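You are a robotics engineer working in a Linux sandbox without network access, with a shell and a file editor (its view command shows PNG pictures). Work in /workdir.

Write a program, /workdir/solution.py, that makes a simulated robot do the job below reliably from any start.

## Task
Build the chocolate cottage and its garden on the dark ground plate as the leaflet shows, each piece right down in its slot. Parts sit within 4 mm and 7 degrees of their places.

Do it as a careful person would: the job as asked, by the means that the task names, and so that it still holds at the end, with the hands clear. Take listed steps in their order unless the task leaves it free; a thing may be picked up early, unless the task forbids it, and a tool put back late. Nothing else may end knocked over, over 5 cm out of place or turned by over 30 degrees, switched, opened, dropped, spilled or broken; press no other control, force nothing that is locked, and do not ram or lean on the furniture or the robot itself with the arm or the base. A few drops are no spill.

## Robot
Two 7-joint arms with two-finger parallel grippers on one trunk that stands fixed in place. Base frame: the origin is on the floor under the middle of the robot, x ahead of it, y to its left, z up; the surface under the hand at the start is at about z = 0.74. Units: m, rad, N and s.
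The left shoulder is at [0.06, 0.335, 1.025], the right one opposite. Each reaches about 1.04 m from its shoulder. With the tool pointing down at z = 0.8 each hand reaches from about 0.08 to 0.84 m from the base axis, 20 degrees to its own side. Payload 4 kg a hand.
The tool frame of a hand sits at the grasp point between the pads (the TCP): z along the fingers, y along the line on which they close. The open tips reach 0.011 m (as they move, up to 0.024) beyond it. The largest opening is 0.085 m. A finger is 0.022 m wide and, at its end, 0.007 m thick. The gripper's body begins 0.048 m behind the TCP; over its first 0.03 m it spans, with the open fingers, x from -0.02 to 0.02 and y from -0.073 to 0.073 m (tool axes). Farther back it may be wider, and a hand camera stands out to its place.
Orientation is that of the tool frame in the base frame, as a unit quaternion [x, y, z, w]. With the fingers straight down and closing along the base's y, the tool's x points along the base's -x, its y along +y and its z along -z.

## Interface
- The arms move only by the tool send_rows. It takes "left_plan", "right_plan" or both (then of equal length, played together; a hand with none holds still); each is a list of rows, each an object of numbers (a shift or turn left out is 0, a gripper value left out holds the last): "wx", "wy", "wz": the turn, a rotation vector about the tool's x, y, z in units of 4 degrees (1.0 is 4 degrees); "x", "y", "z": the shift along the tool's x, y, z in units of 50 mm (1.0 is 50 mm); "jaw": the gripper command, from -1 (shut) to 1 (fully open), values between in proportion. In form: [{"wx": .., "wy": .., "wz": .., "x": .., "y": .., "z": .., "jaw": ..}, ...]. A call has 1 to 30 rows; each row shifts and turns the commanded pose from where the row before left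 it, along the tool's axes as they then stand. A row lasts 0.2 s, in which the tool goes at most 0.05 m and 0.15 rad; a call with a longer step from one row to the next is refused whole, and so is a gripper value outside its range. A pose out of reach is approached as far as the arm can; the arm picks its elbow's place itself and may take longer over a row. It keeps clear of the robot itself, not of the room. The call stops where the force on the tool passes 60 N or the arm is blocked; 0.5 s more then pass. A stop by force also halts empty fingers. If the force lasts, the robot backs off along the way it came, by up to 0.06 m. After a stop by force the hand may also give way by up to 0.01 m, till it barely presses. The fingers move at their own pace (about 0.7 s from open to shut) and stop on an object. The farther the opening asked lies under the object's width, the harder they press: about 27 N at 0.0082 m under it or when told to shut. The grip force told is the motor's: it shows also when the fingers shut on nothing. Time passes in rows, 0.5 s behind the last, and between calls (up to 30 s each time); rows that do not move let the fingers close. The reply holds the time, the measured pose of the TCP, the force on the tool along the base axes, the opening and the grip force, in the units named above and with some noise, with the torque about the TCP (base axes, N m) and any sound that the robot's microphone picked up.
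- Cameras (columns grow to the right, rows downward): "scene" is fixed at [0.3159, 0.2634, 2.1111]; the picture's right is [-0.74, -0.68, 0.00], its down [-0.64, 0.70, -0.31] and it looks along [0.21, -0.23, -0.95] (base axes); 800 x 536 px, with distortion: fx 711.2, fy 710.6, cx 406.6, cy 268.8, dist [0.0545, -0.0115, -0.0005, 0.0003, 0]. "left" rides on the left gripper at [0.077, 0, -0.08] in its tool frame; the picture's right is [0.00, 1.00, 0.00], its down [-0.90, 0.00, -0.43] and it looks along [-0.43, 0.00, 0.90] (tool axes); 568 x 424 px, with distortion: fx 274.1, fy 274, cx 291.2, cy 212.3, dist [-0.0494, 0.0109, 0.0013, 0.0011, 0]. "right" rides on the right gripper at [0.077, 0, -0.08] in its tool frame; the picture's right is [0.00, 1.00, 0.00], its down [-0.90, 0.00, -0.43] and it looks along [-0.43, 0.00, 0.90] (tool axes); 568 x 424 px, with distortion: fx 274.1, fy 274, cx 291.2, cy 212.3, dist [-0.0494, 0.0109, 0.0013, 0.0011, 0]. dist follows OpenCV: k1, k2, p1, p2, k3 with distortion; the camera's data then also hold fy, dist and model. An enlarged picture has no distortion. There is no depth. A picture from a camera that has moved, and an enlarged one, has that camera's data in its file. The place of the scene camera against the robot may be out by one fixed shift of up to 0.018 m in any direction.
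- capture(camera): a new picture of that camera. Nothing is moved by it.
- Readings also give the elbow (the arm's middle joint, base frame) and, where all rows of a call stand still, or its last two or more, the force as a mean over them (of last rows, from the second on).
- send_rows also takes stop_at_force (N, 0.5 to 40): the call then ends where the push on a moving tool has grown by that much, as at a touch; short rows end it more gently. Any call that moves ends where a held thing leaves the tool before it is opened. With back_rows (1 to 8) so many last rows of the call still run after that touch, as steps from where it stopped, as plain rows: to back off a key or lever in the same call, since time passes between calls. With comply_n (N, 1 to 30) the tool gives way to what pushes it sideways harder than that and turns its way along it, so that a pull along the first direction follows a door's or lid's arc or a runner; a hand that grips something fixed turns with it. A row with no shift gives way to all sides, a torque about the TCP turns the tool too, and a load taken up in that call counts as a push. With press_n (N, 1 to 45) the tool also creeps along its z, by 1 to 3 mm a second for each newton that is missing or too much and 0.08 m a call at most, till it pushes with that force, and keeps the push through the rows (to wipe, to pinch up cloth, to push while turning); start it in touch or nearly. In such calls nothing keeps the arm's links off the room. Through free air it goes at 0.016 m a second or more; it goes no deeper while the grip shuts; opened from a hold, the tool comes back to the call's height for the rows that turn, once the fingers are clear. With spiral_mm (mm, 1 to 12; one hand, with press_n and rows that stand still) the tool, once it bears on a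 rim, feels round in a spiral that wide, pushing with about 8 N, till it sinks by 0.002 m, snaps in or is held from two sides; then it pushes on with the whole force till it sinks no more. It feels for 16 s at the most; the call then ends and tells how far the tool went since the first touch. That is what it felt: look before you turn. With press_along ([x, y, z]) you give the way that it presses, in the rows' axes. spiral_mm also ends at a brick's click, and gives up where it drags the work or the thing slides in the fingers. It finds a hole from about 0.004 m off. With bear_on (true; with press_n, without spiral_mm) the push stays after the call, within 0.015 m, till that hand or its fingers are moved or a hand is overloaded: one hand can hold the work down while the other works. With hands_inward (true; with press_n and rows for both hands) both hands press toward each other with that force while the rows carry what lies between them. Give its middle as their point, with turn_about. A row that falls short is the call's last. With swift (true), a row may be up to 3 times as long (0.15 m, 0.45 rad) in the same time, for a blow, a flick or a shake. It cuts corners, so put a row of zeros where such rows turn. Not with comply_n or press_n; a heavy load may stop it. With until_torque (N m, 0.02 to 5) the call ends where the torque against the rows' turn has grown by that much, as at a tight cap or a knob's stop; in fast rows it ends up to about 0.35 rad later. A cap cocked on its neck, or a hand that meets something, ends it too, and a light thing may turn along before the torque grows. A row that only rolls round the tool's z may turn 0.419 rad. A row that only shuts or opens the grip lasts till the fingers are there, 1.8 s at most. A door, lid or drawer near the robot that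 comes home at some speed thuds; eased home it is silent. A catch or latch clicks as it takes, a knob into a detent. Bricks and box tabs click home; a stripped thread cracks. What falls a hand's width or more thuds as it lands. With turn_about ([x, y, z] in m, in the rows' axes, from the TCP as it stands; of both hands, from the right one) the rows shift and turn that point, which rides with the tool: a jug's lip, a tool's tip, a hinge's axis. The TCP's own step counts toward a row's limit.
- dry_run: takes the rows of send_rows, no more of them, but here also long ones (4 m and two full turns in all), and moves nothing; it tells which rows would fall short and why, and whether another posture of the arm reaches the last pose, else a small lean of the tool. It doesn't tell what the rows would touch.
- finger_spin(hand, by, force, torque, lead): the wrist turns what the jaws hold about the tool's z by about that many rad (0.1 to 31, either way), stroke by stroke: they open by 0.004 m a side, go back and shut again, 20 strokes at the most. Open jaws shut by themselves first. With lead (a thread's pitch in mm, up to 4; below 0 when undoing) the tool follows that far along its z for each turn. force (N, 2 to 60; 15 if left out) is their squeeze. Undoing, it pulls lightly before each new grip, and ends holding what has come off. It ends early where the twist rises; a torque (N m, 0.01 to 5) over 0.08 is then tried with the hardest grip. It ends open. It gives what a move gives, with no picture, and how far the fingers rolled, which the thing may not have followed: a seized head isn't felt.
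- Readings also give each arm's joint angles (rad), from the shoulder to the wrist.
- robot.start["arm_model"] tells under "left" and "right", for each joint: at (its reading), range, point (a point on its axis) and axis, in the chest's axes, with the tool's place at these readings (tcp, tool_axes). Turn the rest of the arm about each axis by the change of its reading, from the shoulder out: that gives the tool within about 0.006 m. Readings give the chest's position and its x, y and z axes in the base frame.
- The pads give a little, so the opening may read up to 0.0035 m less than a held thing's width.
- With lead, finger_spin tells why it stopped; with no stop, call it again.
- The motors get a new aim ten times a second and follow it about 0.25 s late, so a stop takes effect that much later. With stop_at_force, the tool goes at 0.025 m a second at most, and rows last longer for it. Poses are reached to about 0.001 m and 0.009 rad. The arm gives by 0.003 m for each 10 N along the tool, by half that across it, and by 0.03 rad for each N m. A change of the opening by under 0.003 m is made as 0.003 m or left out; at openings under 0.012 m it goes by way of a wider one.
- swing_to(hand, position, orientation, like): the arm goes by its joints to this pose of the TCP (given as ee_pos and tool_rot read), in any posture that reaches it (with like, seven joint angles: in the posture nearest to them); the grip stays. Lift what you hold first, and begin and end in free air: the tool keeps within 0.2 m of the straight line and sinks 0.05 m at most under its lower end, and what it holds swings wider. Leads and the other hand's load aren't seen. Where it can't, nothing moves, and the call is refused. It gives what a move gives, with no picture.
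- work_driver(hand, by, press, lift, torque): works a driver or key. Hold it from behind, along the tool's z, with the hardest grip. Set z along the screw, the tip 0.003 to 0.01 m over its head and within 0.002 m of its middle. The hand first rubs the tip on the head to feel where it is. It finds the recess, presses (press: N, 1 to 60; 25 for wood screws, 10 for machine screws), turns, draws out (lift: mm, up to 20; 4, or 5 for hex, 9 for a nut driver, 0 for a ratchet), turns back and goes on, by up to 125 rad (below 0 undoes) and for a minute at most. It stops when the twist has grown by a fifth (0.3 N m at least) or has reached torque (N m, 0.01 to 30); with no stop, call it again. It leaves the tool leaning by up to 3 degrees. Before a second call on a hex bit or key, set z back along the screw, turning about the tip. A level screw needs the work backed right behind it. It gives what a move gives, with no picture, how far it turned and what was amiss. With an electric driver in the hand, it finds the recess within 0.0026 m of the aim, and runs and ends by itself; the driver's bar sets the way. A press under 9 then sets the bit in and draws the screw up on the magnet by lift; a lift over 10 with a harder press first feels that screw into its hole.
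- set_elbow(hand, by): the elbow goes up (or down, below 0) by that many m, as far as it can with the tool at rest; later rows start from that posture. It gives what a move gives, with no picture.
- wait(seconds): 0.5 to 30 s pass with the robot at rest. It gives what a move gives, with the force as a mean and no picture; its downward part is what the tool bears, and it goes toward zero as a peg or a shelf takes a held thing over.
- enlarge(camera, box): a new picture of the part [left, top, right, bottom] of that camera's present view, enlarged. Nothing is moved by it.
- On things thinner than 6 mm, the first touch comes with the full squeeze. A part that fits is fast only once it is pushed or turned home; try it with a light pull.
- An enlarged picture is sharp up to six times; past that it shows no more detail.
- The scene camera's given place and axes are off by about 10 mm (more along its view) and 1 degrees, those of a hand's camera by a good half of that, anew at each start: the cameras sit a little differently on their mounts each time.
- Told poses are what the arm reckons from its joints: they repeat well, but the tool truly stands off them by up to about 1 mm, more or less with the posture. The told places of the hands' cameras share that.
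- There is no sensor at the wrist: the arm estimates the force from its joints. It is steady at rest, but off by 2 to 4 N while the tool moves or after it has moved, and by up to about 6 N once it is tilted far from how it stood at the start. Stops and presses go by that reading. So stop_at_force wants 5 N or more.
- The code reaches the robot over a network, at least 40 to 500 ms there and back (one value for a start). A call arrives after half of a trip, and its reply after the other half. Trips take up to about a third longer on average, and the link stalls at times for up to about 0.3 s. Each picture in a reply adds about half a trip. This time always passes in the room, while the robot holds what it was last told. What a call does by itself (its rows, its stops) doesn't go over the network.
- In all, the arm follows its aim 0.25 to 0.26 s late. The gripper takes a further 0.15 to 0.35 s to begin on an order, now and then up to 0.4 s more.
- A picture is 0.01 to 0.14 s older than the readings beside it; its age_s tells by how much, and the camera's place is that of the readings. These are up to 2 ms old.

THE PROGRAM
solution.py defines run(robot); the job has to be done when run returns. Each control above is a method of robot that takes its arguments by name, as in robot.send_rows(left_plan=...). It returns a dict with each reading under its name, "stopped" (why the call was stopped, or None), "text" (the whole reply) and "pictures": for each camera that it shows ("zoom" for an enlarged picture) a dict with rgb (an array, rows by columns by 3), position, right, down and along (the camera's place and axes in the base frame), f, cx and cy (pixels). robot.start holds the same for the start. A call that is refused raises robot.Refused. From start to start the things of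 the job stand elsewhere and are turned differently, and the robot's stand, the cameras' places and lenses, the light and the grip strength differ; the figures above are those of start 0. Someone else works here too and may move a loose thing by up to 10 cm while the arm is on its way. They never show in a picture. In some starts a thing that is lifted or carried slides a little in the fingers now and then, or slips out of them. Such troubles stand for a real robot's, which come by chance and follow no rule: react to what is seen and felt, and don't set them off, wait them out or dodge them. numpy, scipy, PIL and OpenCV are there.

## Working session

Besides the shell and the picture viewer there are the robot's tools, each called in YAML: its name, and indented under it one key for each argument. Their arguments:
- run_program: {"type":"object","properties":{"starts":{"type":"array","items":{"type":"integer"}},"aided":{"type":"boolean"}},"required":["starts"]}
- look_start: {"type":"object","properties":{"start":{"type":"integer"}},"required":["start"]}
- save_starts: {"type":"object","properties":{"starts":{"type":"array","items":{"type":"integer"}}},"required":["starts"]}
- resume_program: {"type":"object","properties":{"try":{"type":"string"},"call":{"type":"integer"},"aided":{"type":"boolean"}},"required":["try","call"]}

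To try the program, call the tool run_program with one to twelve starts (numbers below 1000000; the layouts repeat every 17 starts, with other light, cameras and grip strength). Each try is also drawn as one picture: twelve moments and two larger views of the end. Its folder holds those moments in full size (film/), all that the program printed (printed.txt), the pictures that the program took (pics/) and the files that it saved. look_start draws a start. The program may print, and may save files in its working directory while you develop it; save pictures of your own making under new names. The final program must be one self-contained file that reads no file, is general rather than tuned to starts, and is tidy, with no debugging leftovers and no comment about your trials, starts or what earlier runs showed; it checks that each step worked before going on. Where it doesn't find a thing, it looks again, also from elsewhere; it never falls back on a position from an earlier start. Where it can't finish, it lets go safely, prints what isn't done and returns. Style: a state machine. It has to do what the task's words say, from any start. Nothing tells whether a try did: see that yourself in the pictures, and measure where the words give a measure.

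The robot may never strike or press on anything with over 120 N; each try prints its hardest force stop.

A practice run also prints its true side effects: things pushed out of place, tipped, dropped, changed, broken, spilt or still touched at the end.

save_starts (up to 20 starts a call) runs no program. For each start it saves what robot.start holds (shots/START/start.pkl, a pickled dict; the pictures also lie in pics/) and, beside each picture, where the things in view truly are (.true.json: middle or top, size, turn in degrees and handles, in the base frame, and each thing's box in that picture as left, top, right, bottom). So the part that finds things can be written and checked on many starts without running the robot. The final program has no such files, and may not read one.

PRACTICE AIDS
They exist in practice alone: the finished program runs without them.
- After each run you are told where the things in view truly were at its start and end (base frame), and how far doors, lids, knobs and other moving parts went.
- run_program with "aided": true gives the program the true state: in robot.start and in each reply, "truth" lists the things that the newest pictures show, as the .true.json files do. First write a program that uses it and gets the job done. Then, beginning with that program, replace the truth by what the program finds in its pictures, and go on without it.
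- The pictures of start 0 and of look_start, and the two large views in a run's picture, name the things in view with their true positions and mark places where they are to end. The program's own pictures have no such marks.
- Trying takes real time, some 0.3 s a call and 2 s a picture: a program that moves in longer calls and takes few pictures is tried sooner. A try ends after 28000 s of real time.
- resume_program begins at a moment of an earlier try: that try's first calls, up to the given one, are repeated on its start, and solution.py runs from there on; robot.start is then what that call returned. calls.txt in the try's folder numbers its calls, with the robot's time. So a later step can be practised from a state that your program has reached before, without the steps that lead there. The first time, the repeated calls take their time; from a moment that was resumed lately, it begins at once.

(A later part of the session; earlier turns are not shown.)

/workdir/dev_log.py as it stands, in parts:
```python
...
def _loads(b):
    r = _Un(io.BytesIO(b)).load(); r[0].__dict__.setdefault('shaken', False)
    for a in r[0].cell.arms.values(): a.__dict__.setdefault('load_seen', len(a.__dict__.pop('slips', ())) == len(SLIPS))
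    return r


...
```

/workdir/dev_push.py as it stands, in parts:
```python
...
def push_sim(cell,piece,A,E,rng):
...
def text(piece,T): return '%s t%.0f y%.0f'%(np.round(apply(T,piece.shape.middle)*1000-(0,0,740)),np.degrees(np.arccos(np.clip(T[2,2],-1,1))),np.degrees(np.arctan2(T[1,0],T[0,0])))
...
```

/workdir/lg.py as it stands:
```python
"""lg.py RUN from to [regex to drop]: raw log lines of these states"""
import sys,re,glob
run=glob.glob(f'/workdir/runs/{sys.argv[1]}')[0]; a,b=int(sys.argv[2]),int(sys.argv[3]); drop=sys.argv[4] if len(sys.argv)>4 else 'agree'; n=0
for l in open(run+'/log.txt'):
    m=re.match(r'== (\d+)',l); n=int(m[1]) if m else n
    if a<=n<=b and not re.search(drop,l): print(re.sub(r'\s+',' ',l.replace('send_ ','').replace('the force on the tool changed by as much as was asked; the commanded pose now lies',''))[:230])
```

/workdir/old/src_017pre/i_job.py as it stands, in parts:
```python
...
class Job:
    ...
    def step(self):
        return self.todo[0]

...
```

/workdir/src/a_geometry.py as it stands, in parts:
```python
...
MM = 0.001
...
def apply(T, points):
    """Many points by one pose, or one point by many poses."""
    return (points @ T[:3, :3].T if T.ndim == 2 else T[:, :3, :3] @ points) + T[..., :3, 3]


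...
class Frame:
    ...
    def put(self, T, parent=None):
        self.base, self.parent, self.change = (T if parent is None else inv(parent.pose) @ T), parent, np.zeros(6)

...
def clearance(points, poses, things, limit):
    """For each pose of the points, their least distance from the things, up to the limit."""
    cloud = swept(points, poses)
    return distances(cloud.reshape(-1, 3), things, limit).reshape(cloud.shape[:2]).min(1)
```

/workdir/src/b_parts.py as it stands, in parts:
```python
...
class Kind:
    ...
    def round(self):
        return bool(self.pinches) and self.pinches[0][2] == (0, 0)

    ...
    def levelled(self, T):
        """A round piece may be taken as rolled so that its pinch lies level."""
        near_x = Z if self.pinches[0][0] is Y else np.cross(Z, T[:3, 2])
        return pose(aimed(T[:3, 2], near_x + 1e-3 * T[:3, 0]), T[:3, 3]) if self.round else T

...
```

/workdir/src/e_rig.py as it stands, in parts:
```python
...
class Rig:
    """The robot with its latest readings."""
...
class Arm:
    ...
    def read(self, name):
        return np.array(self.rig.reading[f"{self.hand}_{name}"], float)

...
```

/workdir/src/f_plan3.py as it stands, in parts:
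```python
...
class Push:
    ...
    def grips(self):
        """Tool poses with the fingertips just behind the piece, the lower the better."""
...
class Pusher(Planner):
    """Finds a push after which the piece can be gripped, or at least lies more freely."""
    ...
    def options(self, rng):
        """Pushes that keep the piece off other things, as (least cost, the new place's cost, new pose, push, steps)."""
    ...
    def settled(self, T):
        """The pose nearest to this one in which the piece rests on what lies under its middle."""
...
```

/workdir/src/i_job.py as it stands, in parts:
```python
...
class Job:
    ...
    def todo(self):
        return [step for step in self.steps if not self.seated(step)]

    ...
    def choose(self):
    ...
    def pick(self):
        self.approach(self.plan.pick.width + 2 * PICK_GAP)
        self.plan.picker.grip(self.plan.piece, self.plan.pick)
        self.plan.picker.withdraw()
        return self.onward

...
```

```bash
cd /workdir; python3 lg.py 032_start75 18 47 | cut -c1-260 | head -120; ls runs/032_start75 runs/032_start75/film; cat dev_push.py
```

```text
== 18 CHOOSE [right wall] call 111 t 222 cpu 25 
 PLAN 1.5 left w8 tilt 30 back 0 rise 83 -> left w8 tilt 30 back 0 rise 116 cpu 5.5 
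== 19 LOCATE [right wall] call 111 t 222 cpu 30 
 112 swing l n0 [543.7 311.4 935.6] F [-2. -1. -1.] open 85.1 0.2 t 232 dq 0.11 
 AT side wall [543.7 287.6 776.1] yaw -89.2 tilt 0.0 
== 20 PICK [right wall] call 113 t 232 cpu 30 
 114 l n1 jaw [543.8 311.1 935.3] F [-2. -1. -1.] open 19.6 0.1 t 235 
 115 l n2 [543.1 288.5 896.1] F [-0. 1. 2.] open 19.6 0.0 t 236 
 116 l n11 [543.6 288. 853.2] F [-1. 0. -1.] open 19.6 0.0 t 239 
 118 l n11 [543.7 288.3 814.1] F [0. 0. 1.] open 19.6 0.2 t 243 
 119 l n1 jaw [543.7 288.3 814.1] F [ 0. -0. 1.] open 8.1 37.3 t 244 
 120 l n4 [544.5 288.3 834.1] F [ 0. 1. -1.] open 8.1 36.7 t 246 
 121 l n3 [543.2 288.6 896.9] F [-0. 0. 1.] open 8.1 37.0 t 247 
== 21 CARRY [right wall] call 121 t 247 cpu 31 
 122 swing r n0 [ 399.7 -400.5 1020.5] F [-2. 0. -1.] open 85.1 0.1 t 251 dq 0.01 
 123 l n2 [542.8 287.9 954. ] F [-0. -0. 0.] open 0.0 29.7 t 252 STOP stopped in row 2 (left hand): the held thing left the tool; the commanded pose is now the measured one 
 SETBACK the side wall slipped out of the left hand 
== 22 RECOVER [right wall] call 123 t 252 cpu 31 
== 23 CHOOSE [right wall] call 123 t 252 cpu 31 
== 24 SURVEY [right wall] call 123 t 252 cpu 31 
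 124 l n1 jaw [543. 287.8 954. ] F [-0. 0. 0.] open 84.8 0.1 t 254 
 125 l n7 [549.5 274.8 974.4] F [-2. -0. 1.] open 84.8 0.0 t 256 
 127 l n3 [ 498.9 280.4 1023.8] F [-0. -2. -0.] open 84.8 0.1 t 258 
 128 swing l n0 [562.2 437.7 913.4] F [2. 0. 0.] open 84.8 0.1 t 266 dq 0.03 
 130 swing r n0 [556.3 134.4 922.1] F [ 0. -0. 0.] open 85.1 0.0 t 281 dq 0.08 
 132 swing l n0 [430.9 364. 913.1] F [1. 1. 1.] open 84.8 0.0 t 286 dq 0.03 
 134 l n1 [452.7 355.9 907.6] F [-2. 2. 0.] open 84.8 0.1 t 292 
 136 swing r n0 [ 399.7 -399.9 1020.5] F [-2. -1. -0.] open 85.1 0.1 t 297 dq 0.07 
 137 l n3 [402.6 353.7 958.2] F [-2. -0. 1.] open 84.8 0.1 t 299 
 138 swing l n0 [498.1 171.5 907.5] F [0. 2. 0.] open 84.8 0.1 t 307 dq 0.03 
 140 swing l n0 [521.1 292.4 913. ] F [-2. -0. -0.] open 84.8 0.1 t 315 dq 0.08 
 141 l n2 [570.7 287.1 912.6] F [-1. 1. 1.] open 84.8 0.1 t 316 
 143 swing l n0 [626.1 339.3 907.8] F [-3. -1. -3.] open 84.8 0.0 t 328 dq 0.06 
 145 swing l n0 [486.8 206.1 950.2] F [0. 1. 0.] open 84.8 0.1 t 335 dq 0.02 
 146 l n3 [535.2 192.2 900.4] F [-1. 1. -1.] open 84.8 0.1 t 337 
 ground plate [674.4 -57.3 749.1] yaw -90.0 tilt 0.0 
 house rack [619.4 233.7 746.6] yaw -89.2 tilt 0.0 
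 garden rack [ 612.8 -368.2 746.6] yaw -99.0 tilt 0.0 
 roof [ 787.3 -275.1 749.4] yaw -77.5 tilt 0.0 
 roof [ 808.6 -376.3 749.4] yaw -102.8 tilt 0.0 
 wafer roll [ 822.7 -474.2 746.1] yaw 64.8 tilt 90.0 
 toadstool hat [766.8 255. 750.2] yaw -1.1 tilt 0.0 
 chimney top [954.6 256.1 749.7] yaw -1.4 tilt 0.0 
 side wall [566.7 288.5 767.4] yaw 90.8 tilt 60.9 
 level 0.7406076585982425 [-1.57 6.91 -2.63 -0.3 -0.07 -0.34] [-3.28 -0.05 4.81 -0.38 -0.13 -0.39] 
== 25 CHOOSE [right wall] call 147 t 337 cpu 47 
== 26 SURVEY [right wall] call 147 t 337 cpu 47 
 148 swing l n0 [602.4 305.3 973.9] F [ 1. -1. -2.] open 84.8 0.1 t 347 dq 0.08 
 150 swing l n0 [468.9 215.3 913.3] F [-1. 0. 2.] open 84.8 0.0 t 357 dq 0.02 
 152 swing l n0 [ 399.7 400.2 1020.3] F [-2. -1. 1.] open 84.8 0.1 t 361 dq 0.02 
 153 swing r n0 [596.4 137.3 921.5] F [-0. -1. -0.] open 85.1 0.0 t 366 dq 0.01 
 155 swing l n0 [602.4 438.2 913. ] F [-1. 0. 0.] open 84.8 0.0 t 373 dq 0.00 
 157 swing l n0 [660.4 391. 908.3] F [-0. -1. -0.] open 84.8 0.0 t 381 dq 0.03 
 159 l n2 [610.2 385.8 906.1] F [ 2. -1. -0.] open 84.8 0.1 t 384 
 160 l n2 [560.7 381.8 906.6] F [ 1. 2. -1.] open 84.8 0.1 t 385 
 161 swing l n0 [597.5 292.1 927.8] F [-1. 1. -0.] open 84.8 0.0 t 394 dq 0.03 
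 163 swing l n0 [545.6 392.9 907.6] F [-0. 2. 1.] open 84.8 0.2 t 404 dq 0.04 
 ground plate [674.4 -57.3 749.1] yaw -90.0 tilt 0.0 
 house rack [619.4 233.7 746.6] yaw -89.2 tilt 0.0 
 garden rack [ 612.8 -368.2 746.6] yaw -99.0 tilt 0.0 
 roof [ 787.3 -275.1 749.4] yaw -77.5 tilt 0.0 
 roof [ 808.6 -376.3 749.4] yaw -102.8 tilt 0.0 
 wafer roll [ 822.7 -474.2 746.1] yaw 64.8 tilt 90.0 
 toadstool hat [766.8 255. 750.2] yaw -1.1 tilt 0.0 
 chimney top [954.6 256.1 749.7] yaw -1.4 tilt 0.0 
 side wall [566.7 288.5 767.4] yaw 90.8 tilt 60.9 
 side wall [599.8 288.2 775.8] yaw 90.9 tilt 13.0 
 level 0.7406076585982425 [-1.57 6.91 -2.63 -0.3 -0.07 -0.34] [-3.28 -0.05 4.81 -0.38 -0.13 -0.39] 
== 27 CHOOSE [right wall] call 164 t 404 cpu 60 
== 28 INSPECT [right wall] call 164 t 404 cpu 60 
 165 swing r n0 [ 399.6 -400.2 1020.1] F [-1. -1. 0.] open 85.1 0.1 t 417 dq 0.08 
 166 swing l n0 [ 468.9 22.5 1026.3] F [-1. 2. 1.] open 84.8 0.1 t 427 dq 0.04 
 167 l n6 [556.8 -44.5 916.9] F [-0. -0. 3.] open 84.8 0.1 t 429 
 169 swing l n0 [611. 81.2 967.1] F [-2. 0. 1.] open 84.8 0.1 t 441 dq 0.07 
 170 l n3 [656.5 59.8 915.9] F [0. 1. 1.] open 84.8 0.0 t 442 
 172 swing l n0 [ 399.9 399.5 1020.6] F [-0. -0. 0.] open 84.8 0.1 t 447 dq 0.08 
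 173 swing r n0 [554. -64.1 926.1] F [-2. -2. 1.] open 85.1 0.1 t 459 dq 0.05 
 175 r n3 [510.1 -88.3 975.9] F [-1. -2. 0.] open 85.1 0.1 t 461 
 176 swing r n0 [ 649.8 -175.7 925.9] F [-0. 0. -0.] open 85.1 0.0 t 472 dq 0.03 
 178 swing r n0 [ 399.8 -399.9 1019.6] F [-0. -1. -0.] open 85.1 0.0 t 476 dq 0.07 
== 29 CHOOSE [right wall] call 178 t 476 cpu 61 
 PLAN 1.8 left w8 tilt 32 back 35 rise 72 -> left w8 tilt 30 back 0 rise 116 cpu 3.4 
== 30 LOCATE [right wall] call 178 t 476 cpu 65 
 179 swing l n0 [567.8 316.1 926.7] F [1. 1. 0.] open 84.8 0.0 t 492 dq 0.03 
 180 l n2 [617.2 314.1 925.4] F [-0. -1. -1.] open 84.8 0.1 t 494 
 AT side wall [599.4 288.2 775.8] yaw 91.0 tilt 13.0 
== 31 PICK [right wall] call 181 t 494 cpu 65 
 182 l n1 jaw [616.6 313.5 925.7] F [-1. -2. -0.] open 19.9 0.0 t 496 
 183 l n1 [615.7 308.5 918.1] F [-0. -2. -2.] open 19.9 0.1 t 497 
 184 l n19 [614.4 309.5 845.4] F [-1. 1. 0.] open 19.9 0.0 t 502 
 186 l n10 [608.2 291.8 816.3] F [-2. 2. 1.] open 19.9 0.0 t 505 
 187 l n1 [608.4 290.9 815.7] F [-2. 2. 1.] open 19.9 0.0 t 506 
 188 l n1 jaw [608.7 291. 815.7] F [-2. 2. 1.] open 8.1 37.2 t 508 
 189 l n4 [608.7 291. 836. ] F [-1. 0. -0.] open 8.1 37.0 t 509 
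 190 l n2 [609.2 291.4 888.4] F [-2. 0. -0.] open 8.1 36.5 t 510 
== 32 CARRY [right wall] call 190 t 510 cpu 65 
 191 l n2 [608.6 291.2 932. ] F [-1. -1. -0.] open 8.1 36.7 t 512 
 192 swing l n0 [668.4 244.4 964.4] F [-0. 0. -0.] open 8.1 36.9 t 514 dq 0.01 
 193 swing l n0 [701.9 163.1 965. ] F [-1. -0. 2.] open 8.1 36.7 t 517 dq 0.04 
 194 swing l n0 [709.3 50.5 964.8] F [-2. 0. 0.] open 8.1 37.2 t 520 dq 0.02 
 195 swing l n0 [693.7 -97. 951.1] F [-2. 2. 0.] open 8.1 37.1 t 523 dq 0.03 
 196 l n1 [693.3 -97.1 941.8] F [-3. 0. -0.] open 8.1 36.8 t 524 
 197 swing r n0 [ 666.1 -249.3 920.3] F [-0. 0. 1.] open 85.1 0.1 t 527 dq 0.07 
 MEASURE h 121.0 stray 1.81 off [ -5.71 0.34 120.84 -0.05 -2.93 0.26] inhand [-0.68 -0.34 -0.97 0.07 0.31 0.01] plate [674.12 -57.74 -89.98] 
== 33 ALIGN [right wall] call 199 t 527 cpu 66 
 200 l n1 [691.9 -96.2 941.3] F [-2. 0. -1.] open 8.1 37.0 t 530 
 201 l n14 [692.5 -95.8 887.1] F [-0. -1. -1.] open 8.1 36.8 t 533 
 MEASURE h 62.1 stray 2.60 off [-6.3 -0.12 61.94 -0.08 1.83 -0.15] inhand [-4.21 -0.43 2.52 0.13 3.19 -0.07] plate [673.97 -57.7 -89.95] 
 204 l n3 [692.3 -96.5 891.8] F [ 0. -1. -0.] open 8.1 36.5 t 536 
 MEASURE h 66.9 stray 0.71 off [-3.7 0.42 66.8 -0.05 0.08 -0.08] inhand [-4.35 -0.42 2.69 0.14 3.23 -0.05] plate [673.93 -57.76 -89.96] 
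== 34 INSERT [right wall] call 206 t 536 cpu 68 
 207 l n3 [692.2 -96.5 886.7] F [-0. -1. -1.] open 8.1 36.5 t 539 
 MEASURE h 61.0 stray 0.76 off [-3.47 0.51 60.93 -0.1 0.11 -0.09] inhand [-4.39 -0.4 2.9 0.15 3.27 -0.04] plate [673.94 -57.76 -89.95] 
== 35 ALIGN [right wall] call 209 t 539 cpu 68 
 210 l n1 [690. -95.8 887.9] F [ 0. -1. -1.] open 8.1 37.0 t 542 
 MEASURE h 62.0 stray 0.67 off [-4.36 -0.07 61.84 -0.14 0.11 0.38] inhand [-4.45 -0.42 3.02 0.17 3.27 -0.02] plate [673.86 -57.73 -89.95] 
== 36 INSERT [right wall] call 212 t 542 cpu 69 
 213 l n4 [690.2 -96.1 880.3] F [ 0. 1. -0.] open 8.1 36.6 t 544 
 MEASURE h 54.8 stray 0.89 off [-4.07 -0.23 54.63 -0.12 0.06 0.39] inhand [-4.42 -0.43 3.06 0.18 3.29 0.01] plate [673.73 -57.81 -89.98] 
== 37 ALIGN [right wall] call 215 t 544 cpu 69 
runs/032_start75:
calls.txt
film
film.png
log.txt
pics
printed.txt
replies.pkl
s001.pkl
s002.pkl
s003.pkl
s004.pkl
s005.pkl
s006.pkl
s007.pkl
s008.pkl
s009.pkl
s010.pkl
s011.pkl
s012.pkl
s013.pkl
s014.pkl
s015.pkl
s016.pkl
s017.pkl
s018.pkl
s019.pkl
s020.pkl
s021.pkl
s022.pkl
s023.pkl
s024.pkl
s025.pkl
s026.pkl
s027.pkl
s028.pkl
s029.pkl
s030.pkl
s031.pkl
s032.pkl
s033.pkl
s034.pkl
s035.pkl
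s036.pkl
s037.pkl
s038.pkl
s039.pkl
s040.pkl
s041.pkl
s042.pkl
s043.pkl
s044.pkl
s045.pkl
s046.pkl
s047.pkl
solution.py

runs/032_start75/film:
00_0s.png
01_28s.png
02_50s.png
03_82s.png
04_124s.png
05_154s.png
06_189s.png
07_235s.png
08_297s.png
09_381s.png
10_459s.png
11_567s.png
"""dev_push.py cases...: pushes simulated on my own models; a case is a drop number or RUN:STATE"""
import sys; B=sys.argv[1:]
exec(open('/workdir/dev_drop.py').read().split("if __name__=='__main__':\n    rng")[0])
cases=pickle.load(open('/tmp/drops1.pkl','rb'))
def push_sim(cell,piece,A,E,rng):
    assets=[]
    def mesh(P):
        n=f'm{len(assets)}'; assets.append(f'<mesh name="{n}" vertex="{" ".join("%.5f"%x for x in P.ravel())}"/>'); return n
    geoms=[f'<geom type="mesh" mesh="{mesh(apply(t.pose,s.points))}"/>' for t in cell.things if t is not piece and np.linalg.norm(t.middle-piece.middle)<0.3 for s in t.shape.bulk]
    own=''.join(f'<geom type="mesh" mesh="{mesh(s.points)}" density="1200"/>' for s in piece.shape.bulk)
    A=shift(rng.normal(0,0.0006,3))@A
    fing=''.join(f'<geom type="mesh" friction="1 0.002 0.0002" mesh="{mesh(apply(A,s.points))}" mass="0.2"/>' for s in hand_at(0).solids[:4])
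    T=piece.pose; q=Rotation.from_matrix(T[:3,:3]).as_quat()[[3,0,1,2]]; way=E[:3,3]-A[:3,3]; way[2]=0; L=np.linalg.norm(way)
    xml=f'''<mujoco><option timestep="0.001" cone="elliptic" integrator="implicitfast"><flag multiccd="enable"/></option><default><geom condim="6" friction="0.6 0.002 0.0002" solref="0.005 1"/></default><asset>{"".join(assets)}</asset><worldbody>
    <geom type="box" size="0.5 0.7 0.02" pos="0.95 0 {cell.level-0.02}"/>{"".join(geoms)}
    <body pos="{" ".join(map(str,T[:3,3]))}" quat="{" ".join(map(str,q))}"><freejoint/>{own}</body>
    <body><joint name="j" type="slide" axis="{way[0]} {way[1]} 0" damping="100"/>{fing}</body></worldbody><actuator><position joint="j" kp="5000"/></actuator></mujoco>'''
    m=mujoco.MjModel.from_xml_string(xml); dd=mujoco.MjData(m); mujoco.mj_step(m,dd,500); stop=''
    for s in np.arange(0,L,0.0002):
        dd.ctrl[0]=s; mujoco.mj_step(m,dd,10)
        if dd.actuator_force[0]>9: stop=' STOP%.0f'%(s*1000); break
    dd.ctrl[0]=s-0.006; mujoco.mj_step(m,dd,1500)
    return pose(Rotation.from_quat(dd.qpos[[4,5,6,3]]).as_matrix(),dd.qpos[:3].copy()),stop
def text(piece,T): return '%s t%.0f y%.0f'%(np.round(apply(T,piece.shape.middle)*1000-(0,0,740)),np.degrees(np.arccos(np.clip(T[2,2],-1,1))),np.degrees(np.arctan2(T[1,0],T[0,0])))
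for c in B:
    if ':' in c:
        exec(open('/workdir/dev_log.py').read().split("_call = Rig.call")[0]); run,n=c.split(':'); job=_loads(open(f'/workdir/runs/{run}/s{int(n):03d}.pkl','rb').read())[0]; cell=job.cell
        job.step=job.todo[0]; piece=[t for t in cell.strays if t.kind is job.step.kind][0]
    else:
        s,k,where,T,E=cases[int(c)]; job,piece=state_at(s,k); cell=job.cell; piece.put(piece.kind.levelled(E)); cell.strays.add(piece)
    rng=np.random.default_rng(1); print('##',c,job.step.name,text(piece,piece.pose),flush=True)
    for tries in range(6):
        t=time.process_time(); job.tries=tries
        try: job.choose()
        except Setback: print('   NONE cpu %.0f'%(time.process_time()-t),flush=True); break
        p=job.plan
        if p.pushed is None:
            print(f"   PLAN {p.cost:.1f} {p.picker.hand[0]} {d(p.pick)} {p.placer.hand[0]} {d(p.place)}{' RELAY' if p.relayed else ''} cpu {time.process_time()-t:.0f}",flush=True); break
        A_,E_=p.pick.part@p.pick.grip,p.place.part@p.place.grip; T,stop=push_sim(cell,piece,A_,E_,rng); piece.put(piece.kind.levelled(T))
        print(f"   push {p.cost:.1f} {p.picker.hand[0]} {d(p.pick)} by {np.round((E_-A_)[:2,3]*1000)} z {(apply(A_,hand_at(0).skin)[:,2].min()-cell.level)*1000:.1f} expect {text(piece,p.pushed)} got {text(piece,T)}{stop} cpu {time.process_time()-t:.0f}",flush=True)
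```

```bash
cd /workdir; python3 lg.py 032_start75 38 47 '^ *[0-9]+ (l|r|swing) ' | cut -c1-260 | head -40; cat runs/032_start75/printed.txt | tail -8; ls runs/032_start75/pics | tail -40 | tr '\n' ' '
```

```text
== 38 INSERT [right wall] call 218 t 547 cpu 70 
 219 l n22 [695.3 -95.8 837.3] F [-1. -0. 1.] open 8.1 36.7 t 554 
 agree ground plate 1.00 n516 pic87 [-0.6 -0.6 -0.3 -0. -0. -0. ] [ 0.5 -0.2 -0.7 0. 0. -0. ] 
 agree side wall 0.99 n85 pic87 
 agree side wall 1.00 n85 pic87 
 MEASURE h 11.4 stray 0.31 off [-0.3 -0.01 11.43 0.09 0.26 -0.05] inhand [-4.49 -0.48 3.11 0.25 3.34 0.01] plate [674.05 -57.76 -89.94] 
== 39 ALIGN [right wall] call 221 t 554 cpu 71 
== 40 INSERT [right wall] call 221 t 554 cpu 71 
 222 l n7 [695.2 -96. 826.1] F [-1. 0. 3.] open 8.1 37.0 t 558 
 agree ground plate 0.98 n515 pic89 [-0.6 -0.7 -0.2 -0. -0. -0. ] [ 0.5 -0.1 -0.7 0.1 0. -0. ] 
 agree side wall 0.97 n65 pic89 
 agree side wall 0.97 n65 pic89 
 MEASURE h 0.0 stray 0.21 off [-0.2 0.05 0.03 0.08 0.2 0.02] inhand [-4.62 -0.49 3.12 0.3 3.34 -0.01] plate [673.9 -57.79 -89.94] 
== 41 RELEASE [right wall] call 224 t 558 cpu 72 
 225 l n1 jaw [695. -95.8 824.7] F [0. 1. 1.] open 14.8 0.1 t 561 
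 226 l n4 [694.9 -96.1 845.4] F [-0. 1. 0.] open 14.8 0.0 t 562 
 227 l n4 [695.6 -95.5 941. ] F [-2. 2. 0.] open 14.8 0.1 t 564 
== 42 CHECK [left wall] call 227 t 564 cpu 72 
 228 l n1 jaw [695.4 -95.8 940.8] F [-2. 1. 0.] open 85.1 0.1 t 566 
 agree ground plate 0.99 n802 pic91 [-0.5 -0.4 -0.5 0.1 -0.1 -0. ] [ 0.4 -0.1 -0.6 0.1 0. 0. ] 
 agree side wall 0.89 n112 pic91 
 agree side wall 0.89 n112 pic91 
 agree ground plate 0.98 n580 pic91 [-0.5 -0.4 -0.5 0.1 -0.1 -0. ] [ 0.4 -0.1 -0.6 0.1 0. 0. ] 
 agree gable 1.00 n119 pic91 
 agree gable 0.99 n114 pic91 
 AT side wall [696.1 -96.9 780.1] yaw 179.9 tilt 0.1 
 SEAT right wall [ 0.02 0.16 -0.03 -0.07 0.03 -0.18] 
== 43 CHOOSE [left wall] call 230 t 566 cpu 72 
 SETBACK no grip takes the left wall to its place 
== 44 RECOVER [left wall] call 230 t 566 cpu 75 
== 45 CHOOSE [left wall] call 230 t 566 cpu 75 
 SETBACK no grip takes the left wall to its place 
== 46 RECOVER [left wall] call 230 t 566 cpu 77 
== 47 CHOOSE [left wall] call 230 t 566 cpu 77 
The back gable is in its place.
The front gable is in its place.
Setback in CARRY: the side wall slipped out of the left hand
The right wall is in its place.
Setback in CHOOSE: no grip takes the left wall to its place
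Setback in CHOOSE: no grip takes the left wall to its place
END t 565.8 calls 230 pics 91 cpu 77
237_zoom.json 237_zoom.png 238_zoom.json 238_zoom.png 241_zoom.json 241_zoom.png 242_zoom.json 242_zoom.png 244_zoom.json 244_zoom.png 245_zoom.json 245_zoom.png 247_zoom.json 247_zoom.png 248_zoom.json 248_zoom.png 250_zoom.json 250_zoom.png 251_zoom.json 251_zoom.png 253_zoom.json 253_zoom.png 254_zoom.json 254_zoom.png 256_zoom.json 256_zoom.png 258_zoom.json 258_zoom.png 260_left.json 260_left.png 261_zoom.json 261_zoom.png 263_left.json 263_left.png 264_zoom.json 264_zoom.png 269_zoom.json 269_zoom.png 270_zoom.json 270_zoom.png 
```

View /workdir/runs/032_start75/film.png

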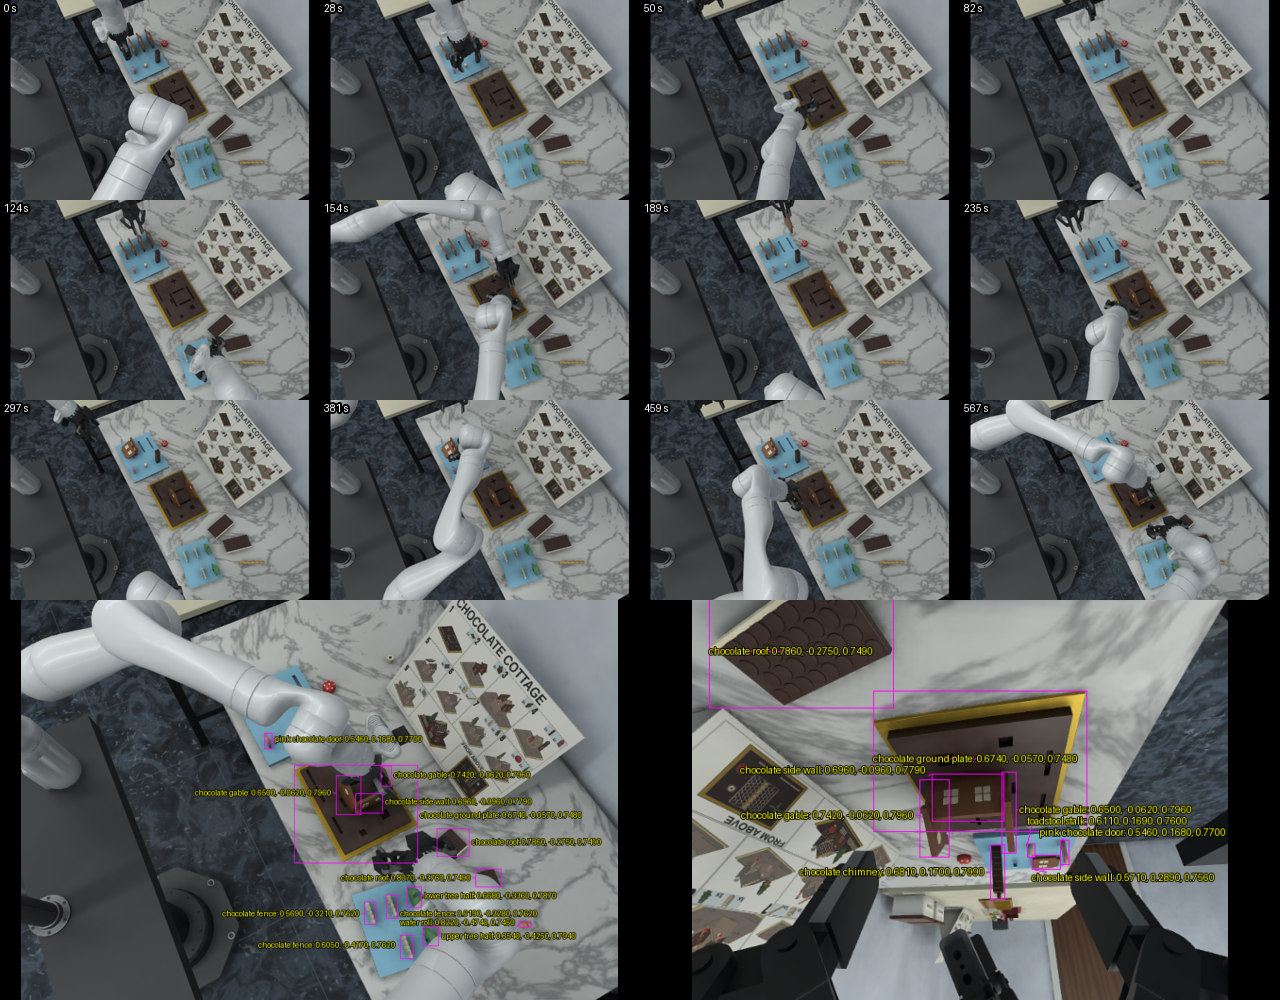

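```bash
cd /workdir; cat src/h_cell.py
```

```text
# ---------------------------------------------------------------- the work cell

TABLE_HEIGHT = 0.74
HEADROOM = 0.14         # nothing on the table stands higher, but for the leaflet at its back
TABLE = Shape([box((400, 1300), (-800, 800), (-40, 0), "table", exact=False)])
BACKDROP = Shape([plank([(0, 0), (160, 340), (400, 340), (400, 0)], 800, "table", exact=False)])
MOUNT_DOUBT, STATION_DOUBT = (6, 6, 6, 0.6, 0.6, 0.6), (0.8, 0.8, 0.8, 0.15, 0.15, 0.15)
SURE, CERTAIN = 0.7, 0.85       # the share of its edges that a thing has to show to be found again, or at first


def misfits(kind):
    """Doubts about a piece that should stand in its place, in its own axes; a panel may stand cocked on the slot's rim."""
    length, thickness = np.ptp(kind.shape.corners[kind.shape.corners[:, 2] < 4 * MM, :2], axis=0) / MM
    depth, sides = PLATE_TOP - SLOT_FLOOR, (1, -1) if length > 3 * thickness else ()
    cocked = [(0.12, (2, 0.6, 1, 1, 1.5, 1), standing(-3 * side, 0, depth / 2) @ turn(Y, side * depth / length / DEG))
              for side in sides]
    return [(0, (0.6, 0.6, 0.4, 0.4, 0.4, 1), np.eye(4)), (0.1, (2, 2, 2, 2, 2, 3), np.eye(4)), *cocked,
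            (0.17, (4, 4, 6, 10, 6, 6), np.eye(4))]


def halo(shape, T, margin):
    """Corners of a box round the shape at this pose."""
    return apply(T, shape.frame + np.sign(shape.frame - shape.middle) * margin)


class Cell:
    """The two arms and what is known of the things on the table."""

    def __init__(self, robot):
        self.rig = Rig(robot)
        self.arms = {hand: Arm(self.rig, hand) for hand in HANDS}
        self.table = Thing(TABLE, shift(Z * TABLE_HEIGHT))
        self.missing = [Thing(kind.shape, np.eye(4), kind=kind) for kind in [PLATE, *RACKS, *LOOSE]]
        self.plate, self.strays, self.doubt = self.missing[0], set(), MOUNT_DOUBT
        self.inventory = self.missing + [Thing(kind.shape, standing(x, y, RACK_FLOOR), root, kind)
                                         for root in self.missing for kind, x, y in RACKS.get(root.kind, ())]

    @property
    def things(self):
        """All that stands on the table at a known place."""
        return [t for t in self.inventory if t.chain[0] in self.inventory and t.chain[0] not in self.missing]

    @property
    def level(self):
        return self.table.pose[2, 3]

    @property
    def floor(self):
        return self.level + HEADROOM

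    def family(self, root):
        return [thing for thing in self.inventory if root in thing.chain]

    def other(self, arm):
        return self.arms[OTHER[arm.hand]]

    def backdrop(self, points):
        """A leaning wall right behind the plate and these points, where the leaflet may stand."""
        return Thing(BACKDROP, shift((np.vstack([points, self.plate.corners])[:, 0].max() + 0.025, 0, self.level)))

    def lose(self, thing, astray=False):
        """Forgets where the thing is. A stray may lie anyhow, and is taken before the others of its kind."""
        thing.put(thing.pose)
        self.missing.append(thing)
        self.strays |= {thing} if astray else set()

    # ------------------------------------------------------------ moving

    def router(self, arm, low=False):
        scene = arm, self.other(arm), self.things + [self.table], self.floor
        return Carrier(*scene, Relief(self.things, self.plate, self.level)) if low else Router(*scene)

    def reach(self, arm, goal, posture, apart=0.02, low=False):
        """Takes the tool to the goal if there is a way, and if the other hand is so far from it."""
        hems_in = -arm.side * goal[1, 3] > ACROSS and not self.is_parked(self.other(arm))
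        if hems_in or not self.router(arm).arms_are_apart(posture, [goal], apart):
            return False
        for detour in (False, True):
            legs = self.router(arm, low).route(arm.tool, arm.joints, goal, posture, detour)
            if legs and len(legs) > 1 and legs[0][1] is None:       # after a straight start, the joints are read anew
                arm.go(legs[0][0])
                legs = self.router(arm, low).route(arm.tool, arm.joints, goal, posture, detour)
            if legs is None:
                return False
            with suppress(Refusal):
                for target, q in legs:
                    arm.go(target) if q is None else arm.swing(target, q)
                return True
        return False

    def travel(self, arm, goal, posture):
        """Takes the tool to the goal, with a load low if it can; the other arm makes way if it has to."""
        other = self.other(arm)
        if arm.side * (other.tool[1, 3] - goal[1, 3]) > 0.03:
            self.park(other)
        for low in (True, False) if arm.load else (False,):
            if self.reach(arm, goal, posture, low=low) or self.park(other) and self.reach(arm, goal, posture, low=low):
                return
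        if not (self.park(arm) and self.park(other) and self.reach(arm, goal, posture)):
            raise Setback(f"the {arm.hand} arm finds no free way")

    @staticmethod
    def is_parked(arm):
        return np.abs(arm.model.rest(arm.joints[6]) - arm.joints).max() < 0.2

    def park(self, arm):
        posture = arm.model.rest(arm.joints[6])
        return self.is_parked(arm) or self.reach(arm, arm.model.forward(posture)[0][0], posture)

    def easiest(self, arm, tool):
        """The posture for a tool pose that is least awkward and least far, with its cost."""
        options = [(strain + 0.2 * np.abs(track[0] - arm.joints).max(), track[0])
                   for strain, track in arm.model.postures([tool])]
        return min(options, key=lambda option: option[0], default=(np.inf, None))

    def outlook(self, arm, focus, distance, *angles):
        """A list of the nearest tool pose, from this distance on, that looks at the focus from high enough and in reach."""
        tools = np.array([lookout(arm, focus, distance + more, *angles) for more in np.arange(0, 0.16, 0.025)])
        return list(tools[(swept(arm.outline, tools)[..., 2].min(1) > self.floor) & (arm.model.spare_reach(tools) > 0.025)][:1])

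    def face(self, arm, focus, distance, elevation, azimuth, rolls=(0, 60, -60)):
        """Points the arm's camera at the focus, about as asked; false if it can't."""
        options = []
        for lower, roll in product((0, 10, 20), rolls):
            for tool in self.outlook(arm, focus, distance, elevation - lower, azimuth, roll):
                cost, posture = self.easiest(arm, tool)
                cost += lower / 10 + 0.4 * bool(roll) + 10 * np.linalg.norm(tool[:3, 3] - focus)
                options += [(cost, tool, posture)] * (posture is not None)
        return any(self.reach(arm, tool, posture) or self.park(self.other(arm)) and self.reach(arm, tool, posture)
                   for _, tool, posture in sorted(options, key=lambda option: option[0])[:3])

    def lay_down(self, arm):
        """Lowers the load, however it is held, onto a free part of the table, and lets it go."""
        piece, points, relief = arm.load, arm.outline, Relief(self.things, self.plate, self.level)
        middle, lowest = piece.middle, apply(arm.tool, points)[:, 2].min()
        places = np.array(list(product(np.arange(0.52, 0.8, 0.02), np.arange(-0.5, 0.51, 0.02))))
        for place in places[np.argsort(relief.harm(places) + 2 * np.linalg.norm(places - middle[:2], axis=1))]:
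            spot = shift(np.r_[place - middle[:2], self.level - lowest]) @ arm.tool
            above = raised(spot, HEADROOM)
            if arm.model.spare_reach(np.array([spot, above])).min() > 0.02:
                room = clearance(points, line(above, spot), self.things, 0.02).min()
                posture = self.easiest(arm, above)[1] if room > 0.015 else None
                if posture is not None:
                    self.travel(arm, above, posture)
                    arm.way_out = 0.03, above[2, 3]
                    arm.set_down(spot)
                    self.lose(piece, astray=True)
                    return arm.withdraw()
        raise Setback("there is no room to lay the piece down")

    def doubt_meter(self, holder, part):
        """A function that tells how unsure the load's corners are at this pose, for a pose of the watching hand."""
        arm, ghost = self.other(holder), Thing(holder.load.shape, part).loosen((1, 1, 1, 1, 1, 1))
        tool = part @ inv(holder.load.local)
        things = self.things + holder.forearm_at(tool) + [Thing(hand_at(holder.opening), tool)]
        known = information(holder.sight(tool, things, 2), ghost) + np.diag((4 * ghost.spread) ** -2.0)
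        known[5, 5] += 1e6 * (holder.load.kind.turns == ROUND)
        levers = [np.c_[np.eye(3), np.cross(corner - ghost.middle, np.eye(3))] for corner in apply(part, ghost.shape.frame)]

        def doubt(spot):
            sight = arm.sight(spot, things + [Thing(hand_at(arm.opening), spot)], 2)
            covariance = np.linalg.inv(known + information(sight, ghost))
            return np.sqrt(max(np.trace(lever @ covariance @ lever.T) for lever in levers))
        return doubt

    def watch(self, holder, part, path):
        """Brings the free hand to where its camera tells most about the load, here and at that pose, clear of the path."""
        arm, shape = self.other(holder), holder.load.shape
        busy = [Thing(hand_at(holder.opening + 2 * RELEASE_GAP), T) for T in path] + holder.forearm_at(path[0]) + holder.body
        there, here = self.doubt_meter(holder, part), self.doubt_meter(holder, holder.load.pose)
        outline, options = arm.outline, []
        spots = [lookout(arm, apply(part, shape.middle), *angles)
                 for angles in product((0.23, 0.3), (30, 44, 60), range(-60, 121, 20))]
        for spot in [arm.tool] + spots:
            sight = arm.sight(spot, [])
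            if (arm.model.spare_reach(spot) > 0.03 and apply(spot, outline)[:, 2].min() > self.floor - 0.005
                    and sight.shows(sight.project(halo(shape, part, 0.03))[0]).all()
                    and clearance(outline, spot, busy + [self.backdrop(part[:3, 3])], 0.04)[0] > 0.03):
                options.append(((there(spot) + 0.1 * here(spot)) / (0.3 * MM) + 0.3 * bool(gap(spot, arm.tool)[0] > MM), spot))
        options = sorted(options, key=lambda option: option[0])[:12]
        options = [(cost + extra / 2, spot, q) for cost, spot in options
                   for extra, q in [self.easiest(arm, spot)] if q is not None]
        for _, spot, posture in sorted(options, key=lambda option: option[0]):
            staying = gap(spot, arm.tool)[0] < MM
            if distances(arm.model.bones(arm.joints if staying else posture), busy, 0.09).min() > 0.08:
                if staying or self.reach(arm, spot, posture):
                    return
        if not self.park(arm):
            raise Setback(f"the {arm.hand} hand cannot make way")

    # ------------------------------------------------------------ looking

    def look(self, arm, around=None):
        view = arm.view(self.things + [part for each in self.arms.values() for part in each.body], around)
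        view.station.free(self.doubt, arm.mount.local)
        return view

    def register(self, views, root, spread, without=None):
        """Finds a thing that stands on the table anew, near its known place; gives the share of its edges seen."""
        family = [thing for thing in self.family(root) if thing is not without]
        fit(views, [root.loosen((spread, spread, 0, 0, 0, spread * 0.9))], family, rounds=0)
        for view in views:
            fit([view], [view.station], family, rounds=0)
        fit(views, [root] + [view.station for view in views], family, searches=0)
        return support(views, family)

    def find_plate(self, views, spread):
        if not views or self.register(views, self.plate, spread) < SURE - 0.1:
            self.lose(self.plate)
            raise Setback("the plate is not where it was")

    def look_round(self, spots, distance, count, around=None):
        """Views from the places that show most of the spots, and from different sides."""
        focus, views, seen = spots.mean(0), [], []

        def shown(sight):
            eye = sight.pose[:3, 3]
            free = cast(sight.things, eye, unit(spots - eye))[0] > np.linalg.norm(spots - eye, axis=1) - 2 * MM
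            return unit(eye - focus), free & sight.shows(sight.project(spots)[0])

        def gain(option):
            arm, tool, _ = option
            way, worth = shown(arm.sight(tool, self.things + self.other(arm).body))
            for earlier, old in seen:
                worth = worth * np.where(old, 0.1 + 0.5 * min(np.linalg.norm(way - earlier), 1), 1)
            return worth.sum() * (1 if -arm.side * tool[1, 3] < ACROSS else 0.4)

        options = [(arm, tool, angles) for arm in self.arms.values() if not arm.load
                   for angles in product((38, 55, 78), range(-60, 121, 30))
                   for tool in self.outlook(arm, focus, distance, *angles)]
        for _ in range(min(count + 6, len(options))):
            arm, _, angles = options.pop(np.argmax([gain(option) for option in options]))
            arm.set_jaws(FULL_OPENING)
            if self.face(arm, focus, distance, *angles):
                views.append(self.look(arm, around))
                fit(views[-1:], [views[-1].station], self.things, rounds=1)
                seen.append(shown(views[-1]))
                if len(views) == count:
                    break
        return views

    def close_looks(self, piece, count, margin=0.03):
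        spots = apply(piece.pose, piece.shape.speckle[0][:150])
        return self.look_round(spots, 0.25, count, halo(piece.shape, piece.pose, margin))

    def recheck(self, piece, place, views):
        """Fits a piece anew, in doubt also from elsewhere; unless it is at this place, it is taken as lost."""
        place = piece.kind.nearest(place, piece.pose)
        for last in (False, True):
            piece.put(place, piece.parent)
            views = views + (self.close_looks(piece, 2) if last else [])
            refind(views, piece.free(np.zeros(6)), misfits(piece.kind))
            share, count = agreement(views, [piece])
            if piece.kind.sits_at(piece.pose, place) and (share > 0.5 and count > 15 or last and (share > 0.35 or count <= 15)):
                piece.put(blend(place, piece.pose, 0.6), piece.parent)
                return True
        self.lose(piece, astray=True)
        return False

    def review(self, views, things):
        """Rechecks the pieces that the views don't show as they should."""
        for thing in things:
            share, count = agreement(views, [thing])
            if thing.kind.pinches and share < 0.5 and count > 30:
                self.recheck(thing, thing.pose, [])

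    def identify(self, arm, view, root):
        """Places a missing thing if the view shows it resting as usual, and a close look bears that out."""
        family = self.family(root)
        for poses in guesses(view, root.kind, self.level)[:3]:
            if view.shows(view.project(apply(poses[0], root.shape.skin))[0]).mean() < 0.85:
                continue
            close, verdicts = self.look(arm, halo(root.shape, poses[0], 0.02)), []
            for T in poses:
                root.put(T)
                close.station.change = np.zeros(6)
                fit([close], [root.loosen((6, 6, 0, 0, 0, 7)), close.station], family, searches=2)
                verdicts.append((support([close], family) * (exposure(close, family) > 0.65), root.pose))
            share, T = max(verdicts, key=lambda verdict: verdict[0])
            if share > CERTAIN:
                root.put(T)
                self.missing.remove(root)
                view.things += family
                for thing in self.things:
                    if thing.parent is None and thing.kind in LOOSE and thing is not root:
                        if distances(thing.corners, family, MM).min() < -2 * MM:
                            self.lose(thing)
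                return

    def search(self, wanted):
        """Looks from one place after another for things that rest as usual; pieces that don't show so are strays."""
        last = [t.middle[:2] for t in wanted if t.middle[2] > self.level - 0.1] or [(0.7, 0)] * (self.plate in wanted)
        places = [(y >= 0, x, y, 65, 20) for x, y in last[:1]] + [(y < 0, x, y, 55, 50) for x, y in last[:1]]
        places += [(left, x, y if left else -y, elevation, azimuth) for x, y, elevation, azimuth in (
            (0.7, 0.33, 65, 0), (0.8, 0.15, 55, 40), (0.8, 0.48, 55, -20), (0.6, 0.1, 75, 60), (0.6, 0.5, 75, -30),
            (0.88, 0.3, 50, 10)) for left in (True, False)]
        for left, x, y, elevation, azimuth in places:
            if not set(wanted) & set(self.missing):
                return
            arm = self.arms["left" if left else "right"]
            if not arm.load:
                arm.set_jaws(FULL_OPENING)
                if self.face(arm, np.array([x, y, self.level]), 0.36, elevation, azimuth):
                    view = self.look(arm)
                    for root in [thing for thing in wanted if thing in self.missing]:
                        self.identify(arm, view, root)
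        for thing in set(wanted) & set(self.missing):
            if not thing.kind.pinches:
                raise Setback(f"the {thing.kind.name} is not found")
            self.strays.add(thing)

    def pin_down(self, piece, views):
        """Places a stray if the views show it resting about where it is thought to be."""
        span, verdicts = piece.shape.radius + 0.015, []
        low = np.maximum(piece.middle - span, (-1, -1, self.level))
        ground = Ground(self.things + [self.table], low, piece.middle + span, piece.shape)
        options = likely_poses(views, piece.kind, ground, [piece.pose])[:5]
        for score, T in options:
            piece.put(piece.kind.levelled(T))
            fit(views, [piece.loosen((2, 2, 2, 4, 4, 4))], [piece], searches=2)
            share = support(views, [piece]) - 30 * max(ground.unrest(piece.pose[None])[0] - 2 * MM, 0)
            hints = agreement(views, [piece], plain=False)[0] + score / max(options[0][0], 0.1)
            verdicts.append((share + 0.5 * hints, share, piece.pose))
        _, share, T = max(verdicts, key=lambda verdict: verdict[0])
        if share < SURE - 0.05:
            return False
        piece.put(piece.kind.levelled(T))
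        under = [base for base in self.things
                 if not base.kind.pinches and np.isfinite(cast([base], piece.middle, -Z[None])[0][0])]
        piece.put(piece.pose, *under[:1])
        self.missing.remove(piece)
        return True

    def hints(self, piece, views, place):
        """Distinct poses round this place at which the views may show a stray; the leaflet's prints count least."""
        back, found, apart = self.plate.corners[:, 0].max() + 0.03, [], []
        for near, far, worth in ((max(place[0] - 0.2, BENCH[0, 0]), back, 1), (back, place[0] + 0.2, 0.2)):
            if far > near + 0.02 and len(views) > 1:
                low, high = np.array([near, place[1] - 0.2, self.level]), np.array([far, place[1] + 0.2, self.floor])
                ground = Ground(self.things + [self.table], low, high, piece.shape)
                found += [(score * worth, T) for score, T in likely_poses(views, piece.kind, ground, [piece.pose])]
        for score, T in sorted(found, key=lambda entry: -entry[0]):
            if score > 0.007 and all(np.linalg.norm(apply(T - old, piece.shape.middle)) > 0.03 for old in apart):
                apart.append(T)
        return apart[:3]

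    def hunt(self, piece):
        """Finds a stray however it lies, beginning where it was last, and makes sure of the pieces near it."""
        last, before = np.clip(piece.middle[:2], *BENCH + [(0.14, 0.1), (-0.2, -0.1)]), piece.pose
        places = sorted(product((0.6, 0.8), np.arange(-0.48, 0.49, 0.24)), key=lambda place: np.linalg.norm(place - last))
        for place in [last, *np.array(places)]:
            spots = np.array([(*place + step, self.level + 0.02) for step in product(np.linspace(-0.13, 0.13, 11), repeat=2)])
            views = self.look_round(spots, 0.32, 4)
            for T in self.hints(piece, views, place):
                piece.put(T)
                views = self.close_looks(piece, 3) + views
                if self.pin_down(piece, views[:3]):
                    for view in views:
                        view.things.append(piece)
                    for thing in self.things:
                        near = cdist([thing.middle[:2]], [last, piece.middle[:2]]).min() < 0.13
                        if near and thing.kind.pinches and thing is not piece:
                            self.recheck(thing, thing.pose, views)
                    return
            piece.put(before)
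        raise Setback(f"the {piece.kind.name} is not found")

    def calibrate(self):
        """Finds from views of the plate how the cameras sit and how high the table is."""
        views = []
        for arm in self.arms.values():
            before = len(views)
            for elevation, azimuth, roll in ((62, 10, 0), (42, -25, 0), (62, 10, -115), (42, 75, 0)):
                if self.face(arm, self.plate.middle, 0.29, elevation, azimuth, [roll * arm.side]):
                    view = self.look(arm)
                    fit([view], [view.station.allow((8, 8, 8, 1, 1, 1))], [self.plate], searches=2)
                    if agreement([view], [self.plate])[0] > SURE:
                        views.append(view)
            if len(views) - before < 3:
                self.lose(self.plate)
                raise Setback(f"the {arm.hand} camera does not show the plate where it was")
            self.park(arm)
        frames = [arm.mount.free(MOUNT_DOUBT) for arm in self.arms.values()] + [self.plate.loosen((10, 10, 3, 0, 0, 2))]
        fit(views, frames + [view.station.allow((0.5, 0.5, 0.5, 0.08, 0.08, 0.08)) for view in views], [self.plate], 0, 3)
        self.table.put(shift(Z * self.plate.pose[2, 3]))
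        self.doubt = STATION_DOUBT
```

```bash
cd /workdir; cat > /tmp/t75.py <<'E'
import sys; sys.argv=['x']
src=open('/workdir/dev_push.py').read()
head,tail=src.split("for c in B:")
exec(head)
exec(open('/workdir/dev_log.py').read().split("_call = Rig.call")[0])
job=_loads(open('/workdir/runs/032_start75/s043.pkl','rb').read())[0]; cell=job.cell
job.step=job.todo[0]; piece=[t for t in cell.strays if t.kind is job.step.kind][0]
print(np.round(piece.pose,3), piece.parent.kind.name if piece.parent else None)
P=Pusher(cell,piece,job.seat,1.2*MM)
opts=list(P.options(np.random.default_rng(0))); print('options',len(opts))
for o in sorted(opts,key=lambda o:o[0])[:5]: print(o[0],o[1],text(piece,o[2]),o[4],len(o[3].grips.costs))
print('clear',[(t.kind.name,round(clearance(piece.shape.skin,piece.pose,[t],MM)[0]*1000,1)) for t in P.others if clearance(piece.shape.skin,piece.pose,[t],MM)[0]<MM])
T=P.settled(piece.pose); T[:2,3]+=np.array([.571,.289])-apply(T,piece.shape.middle)[:2]
print(text(piece,T)); 
piece.put(T)
B=[]
rng=np.random.default_rng(1)
for tries in range(6):
    t=time.process_time(); job.tries=tries
    try: job.choose()
    except Setback: print('   NONE cpu %.0f'%(time.process_time()-t),flush=True); break
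    p=job.plan
    if p.pushed is None:
        print(f"   PLAN {p.cost:.1f} {p.picker.hand[0]} {d(p.pick)} {p.placer.hand[0]} {d(p.place)}{' RELAY' if p.relayed else ''} cpu {time.process_time()-t:.0f}",flush=True); break
    A_,E_=p.pick.part@p.pick.grip,p.place.part@p.place.grip; T,stop=push_sim(cell,piece,A_,E_,rng); piece.put(piece.kind.levelled(T))
    print(f"   push {p.cost:.1f} {p.picker.hand[0]} {d(p.pick)} by {np.round((E_-A_)[:2,3]*1000)} expect {text(piece,p.pushed)} got {text(piece,T)}{stop} cpu {time.process_time()-t:.0f}",flush=True)
E
OMP_NUM_THREADS=1 timeout 500 python3 /tmp/t75.py
```

```text
[[-0.01 -0.49  0.87  0.54]
 [ 1.   -0.01  0.01  0.29]
 [ 0.    0.87  0.49  0.75]
 [ 0.    0.    0.    1.  ]] house rack
options 0
clear [('house rack', np.float64(0.0))]
[571. 289.  17.] t90 y91
   PLAN 7.1 l w63 t0 b0 r w8 t15 b0 cpu 21
```

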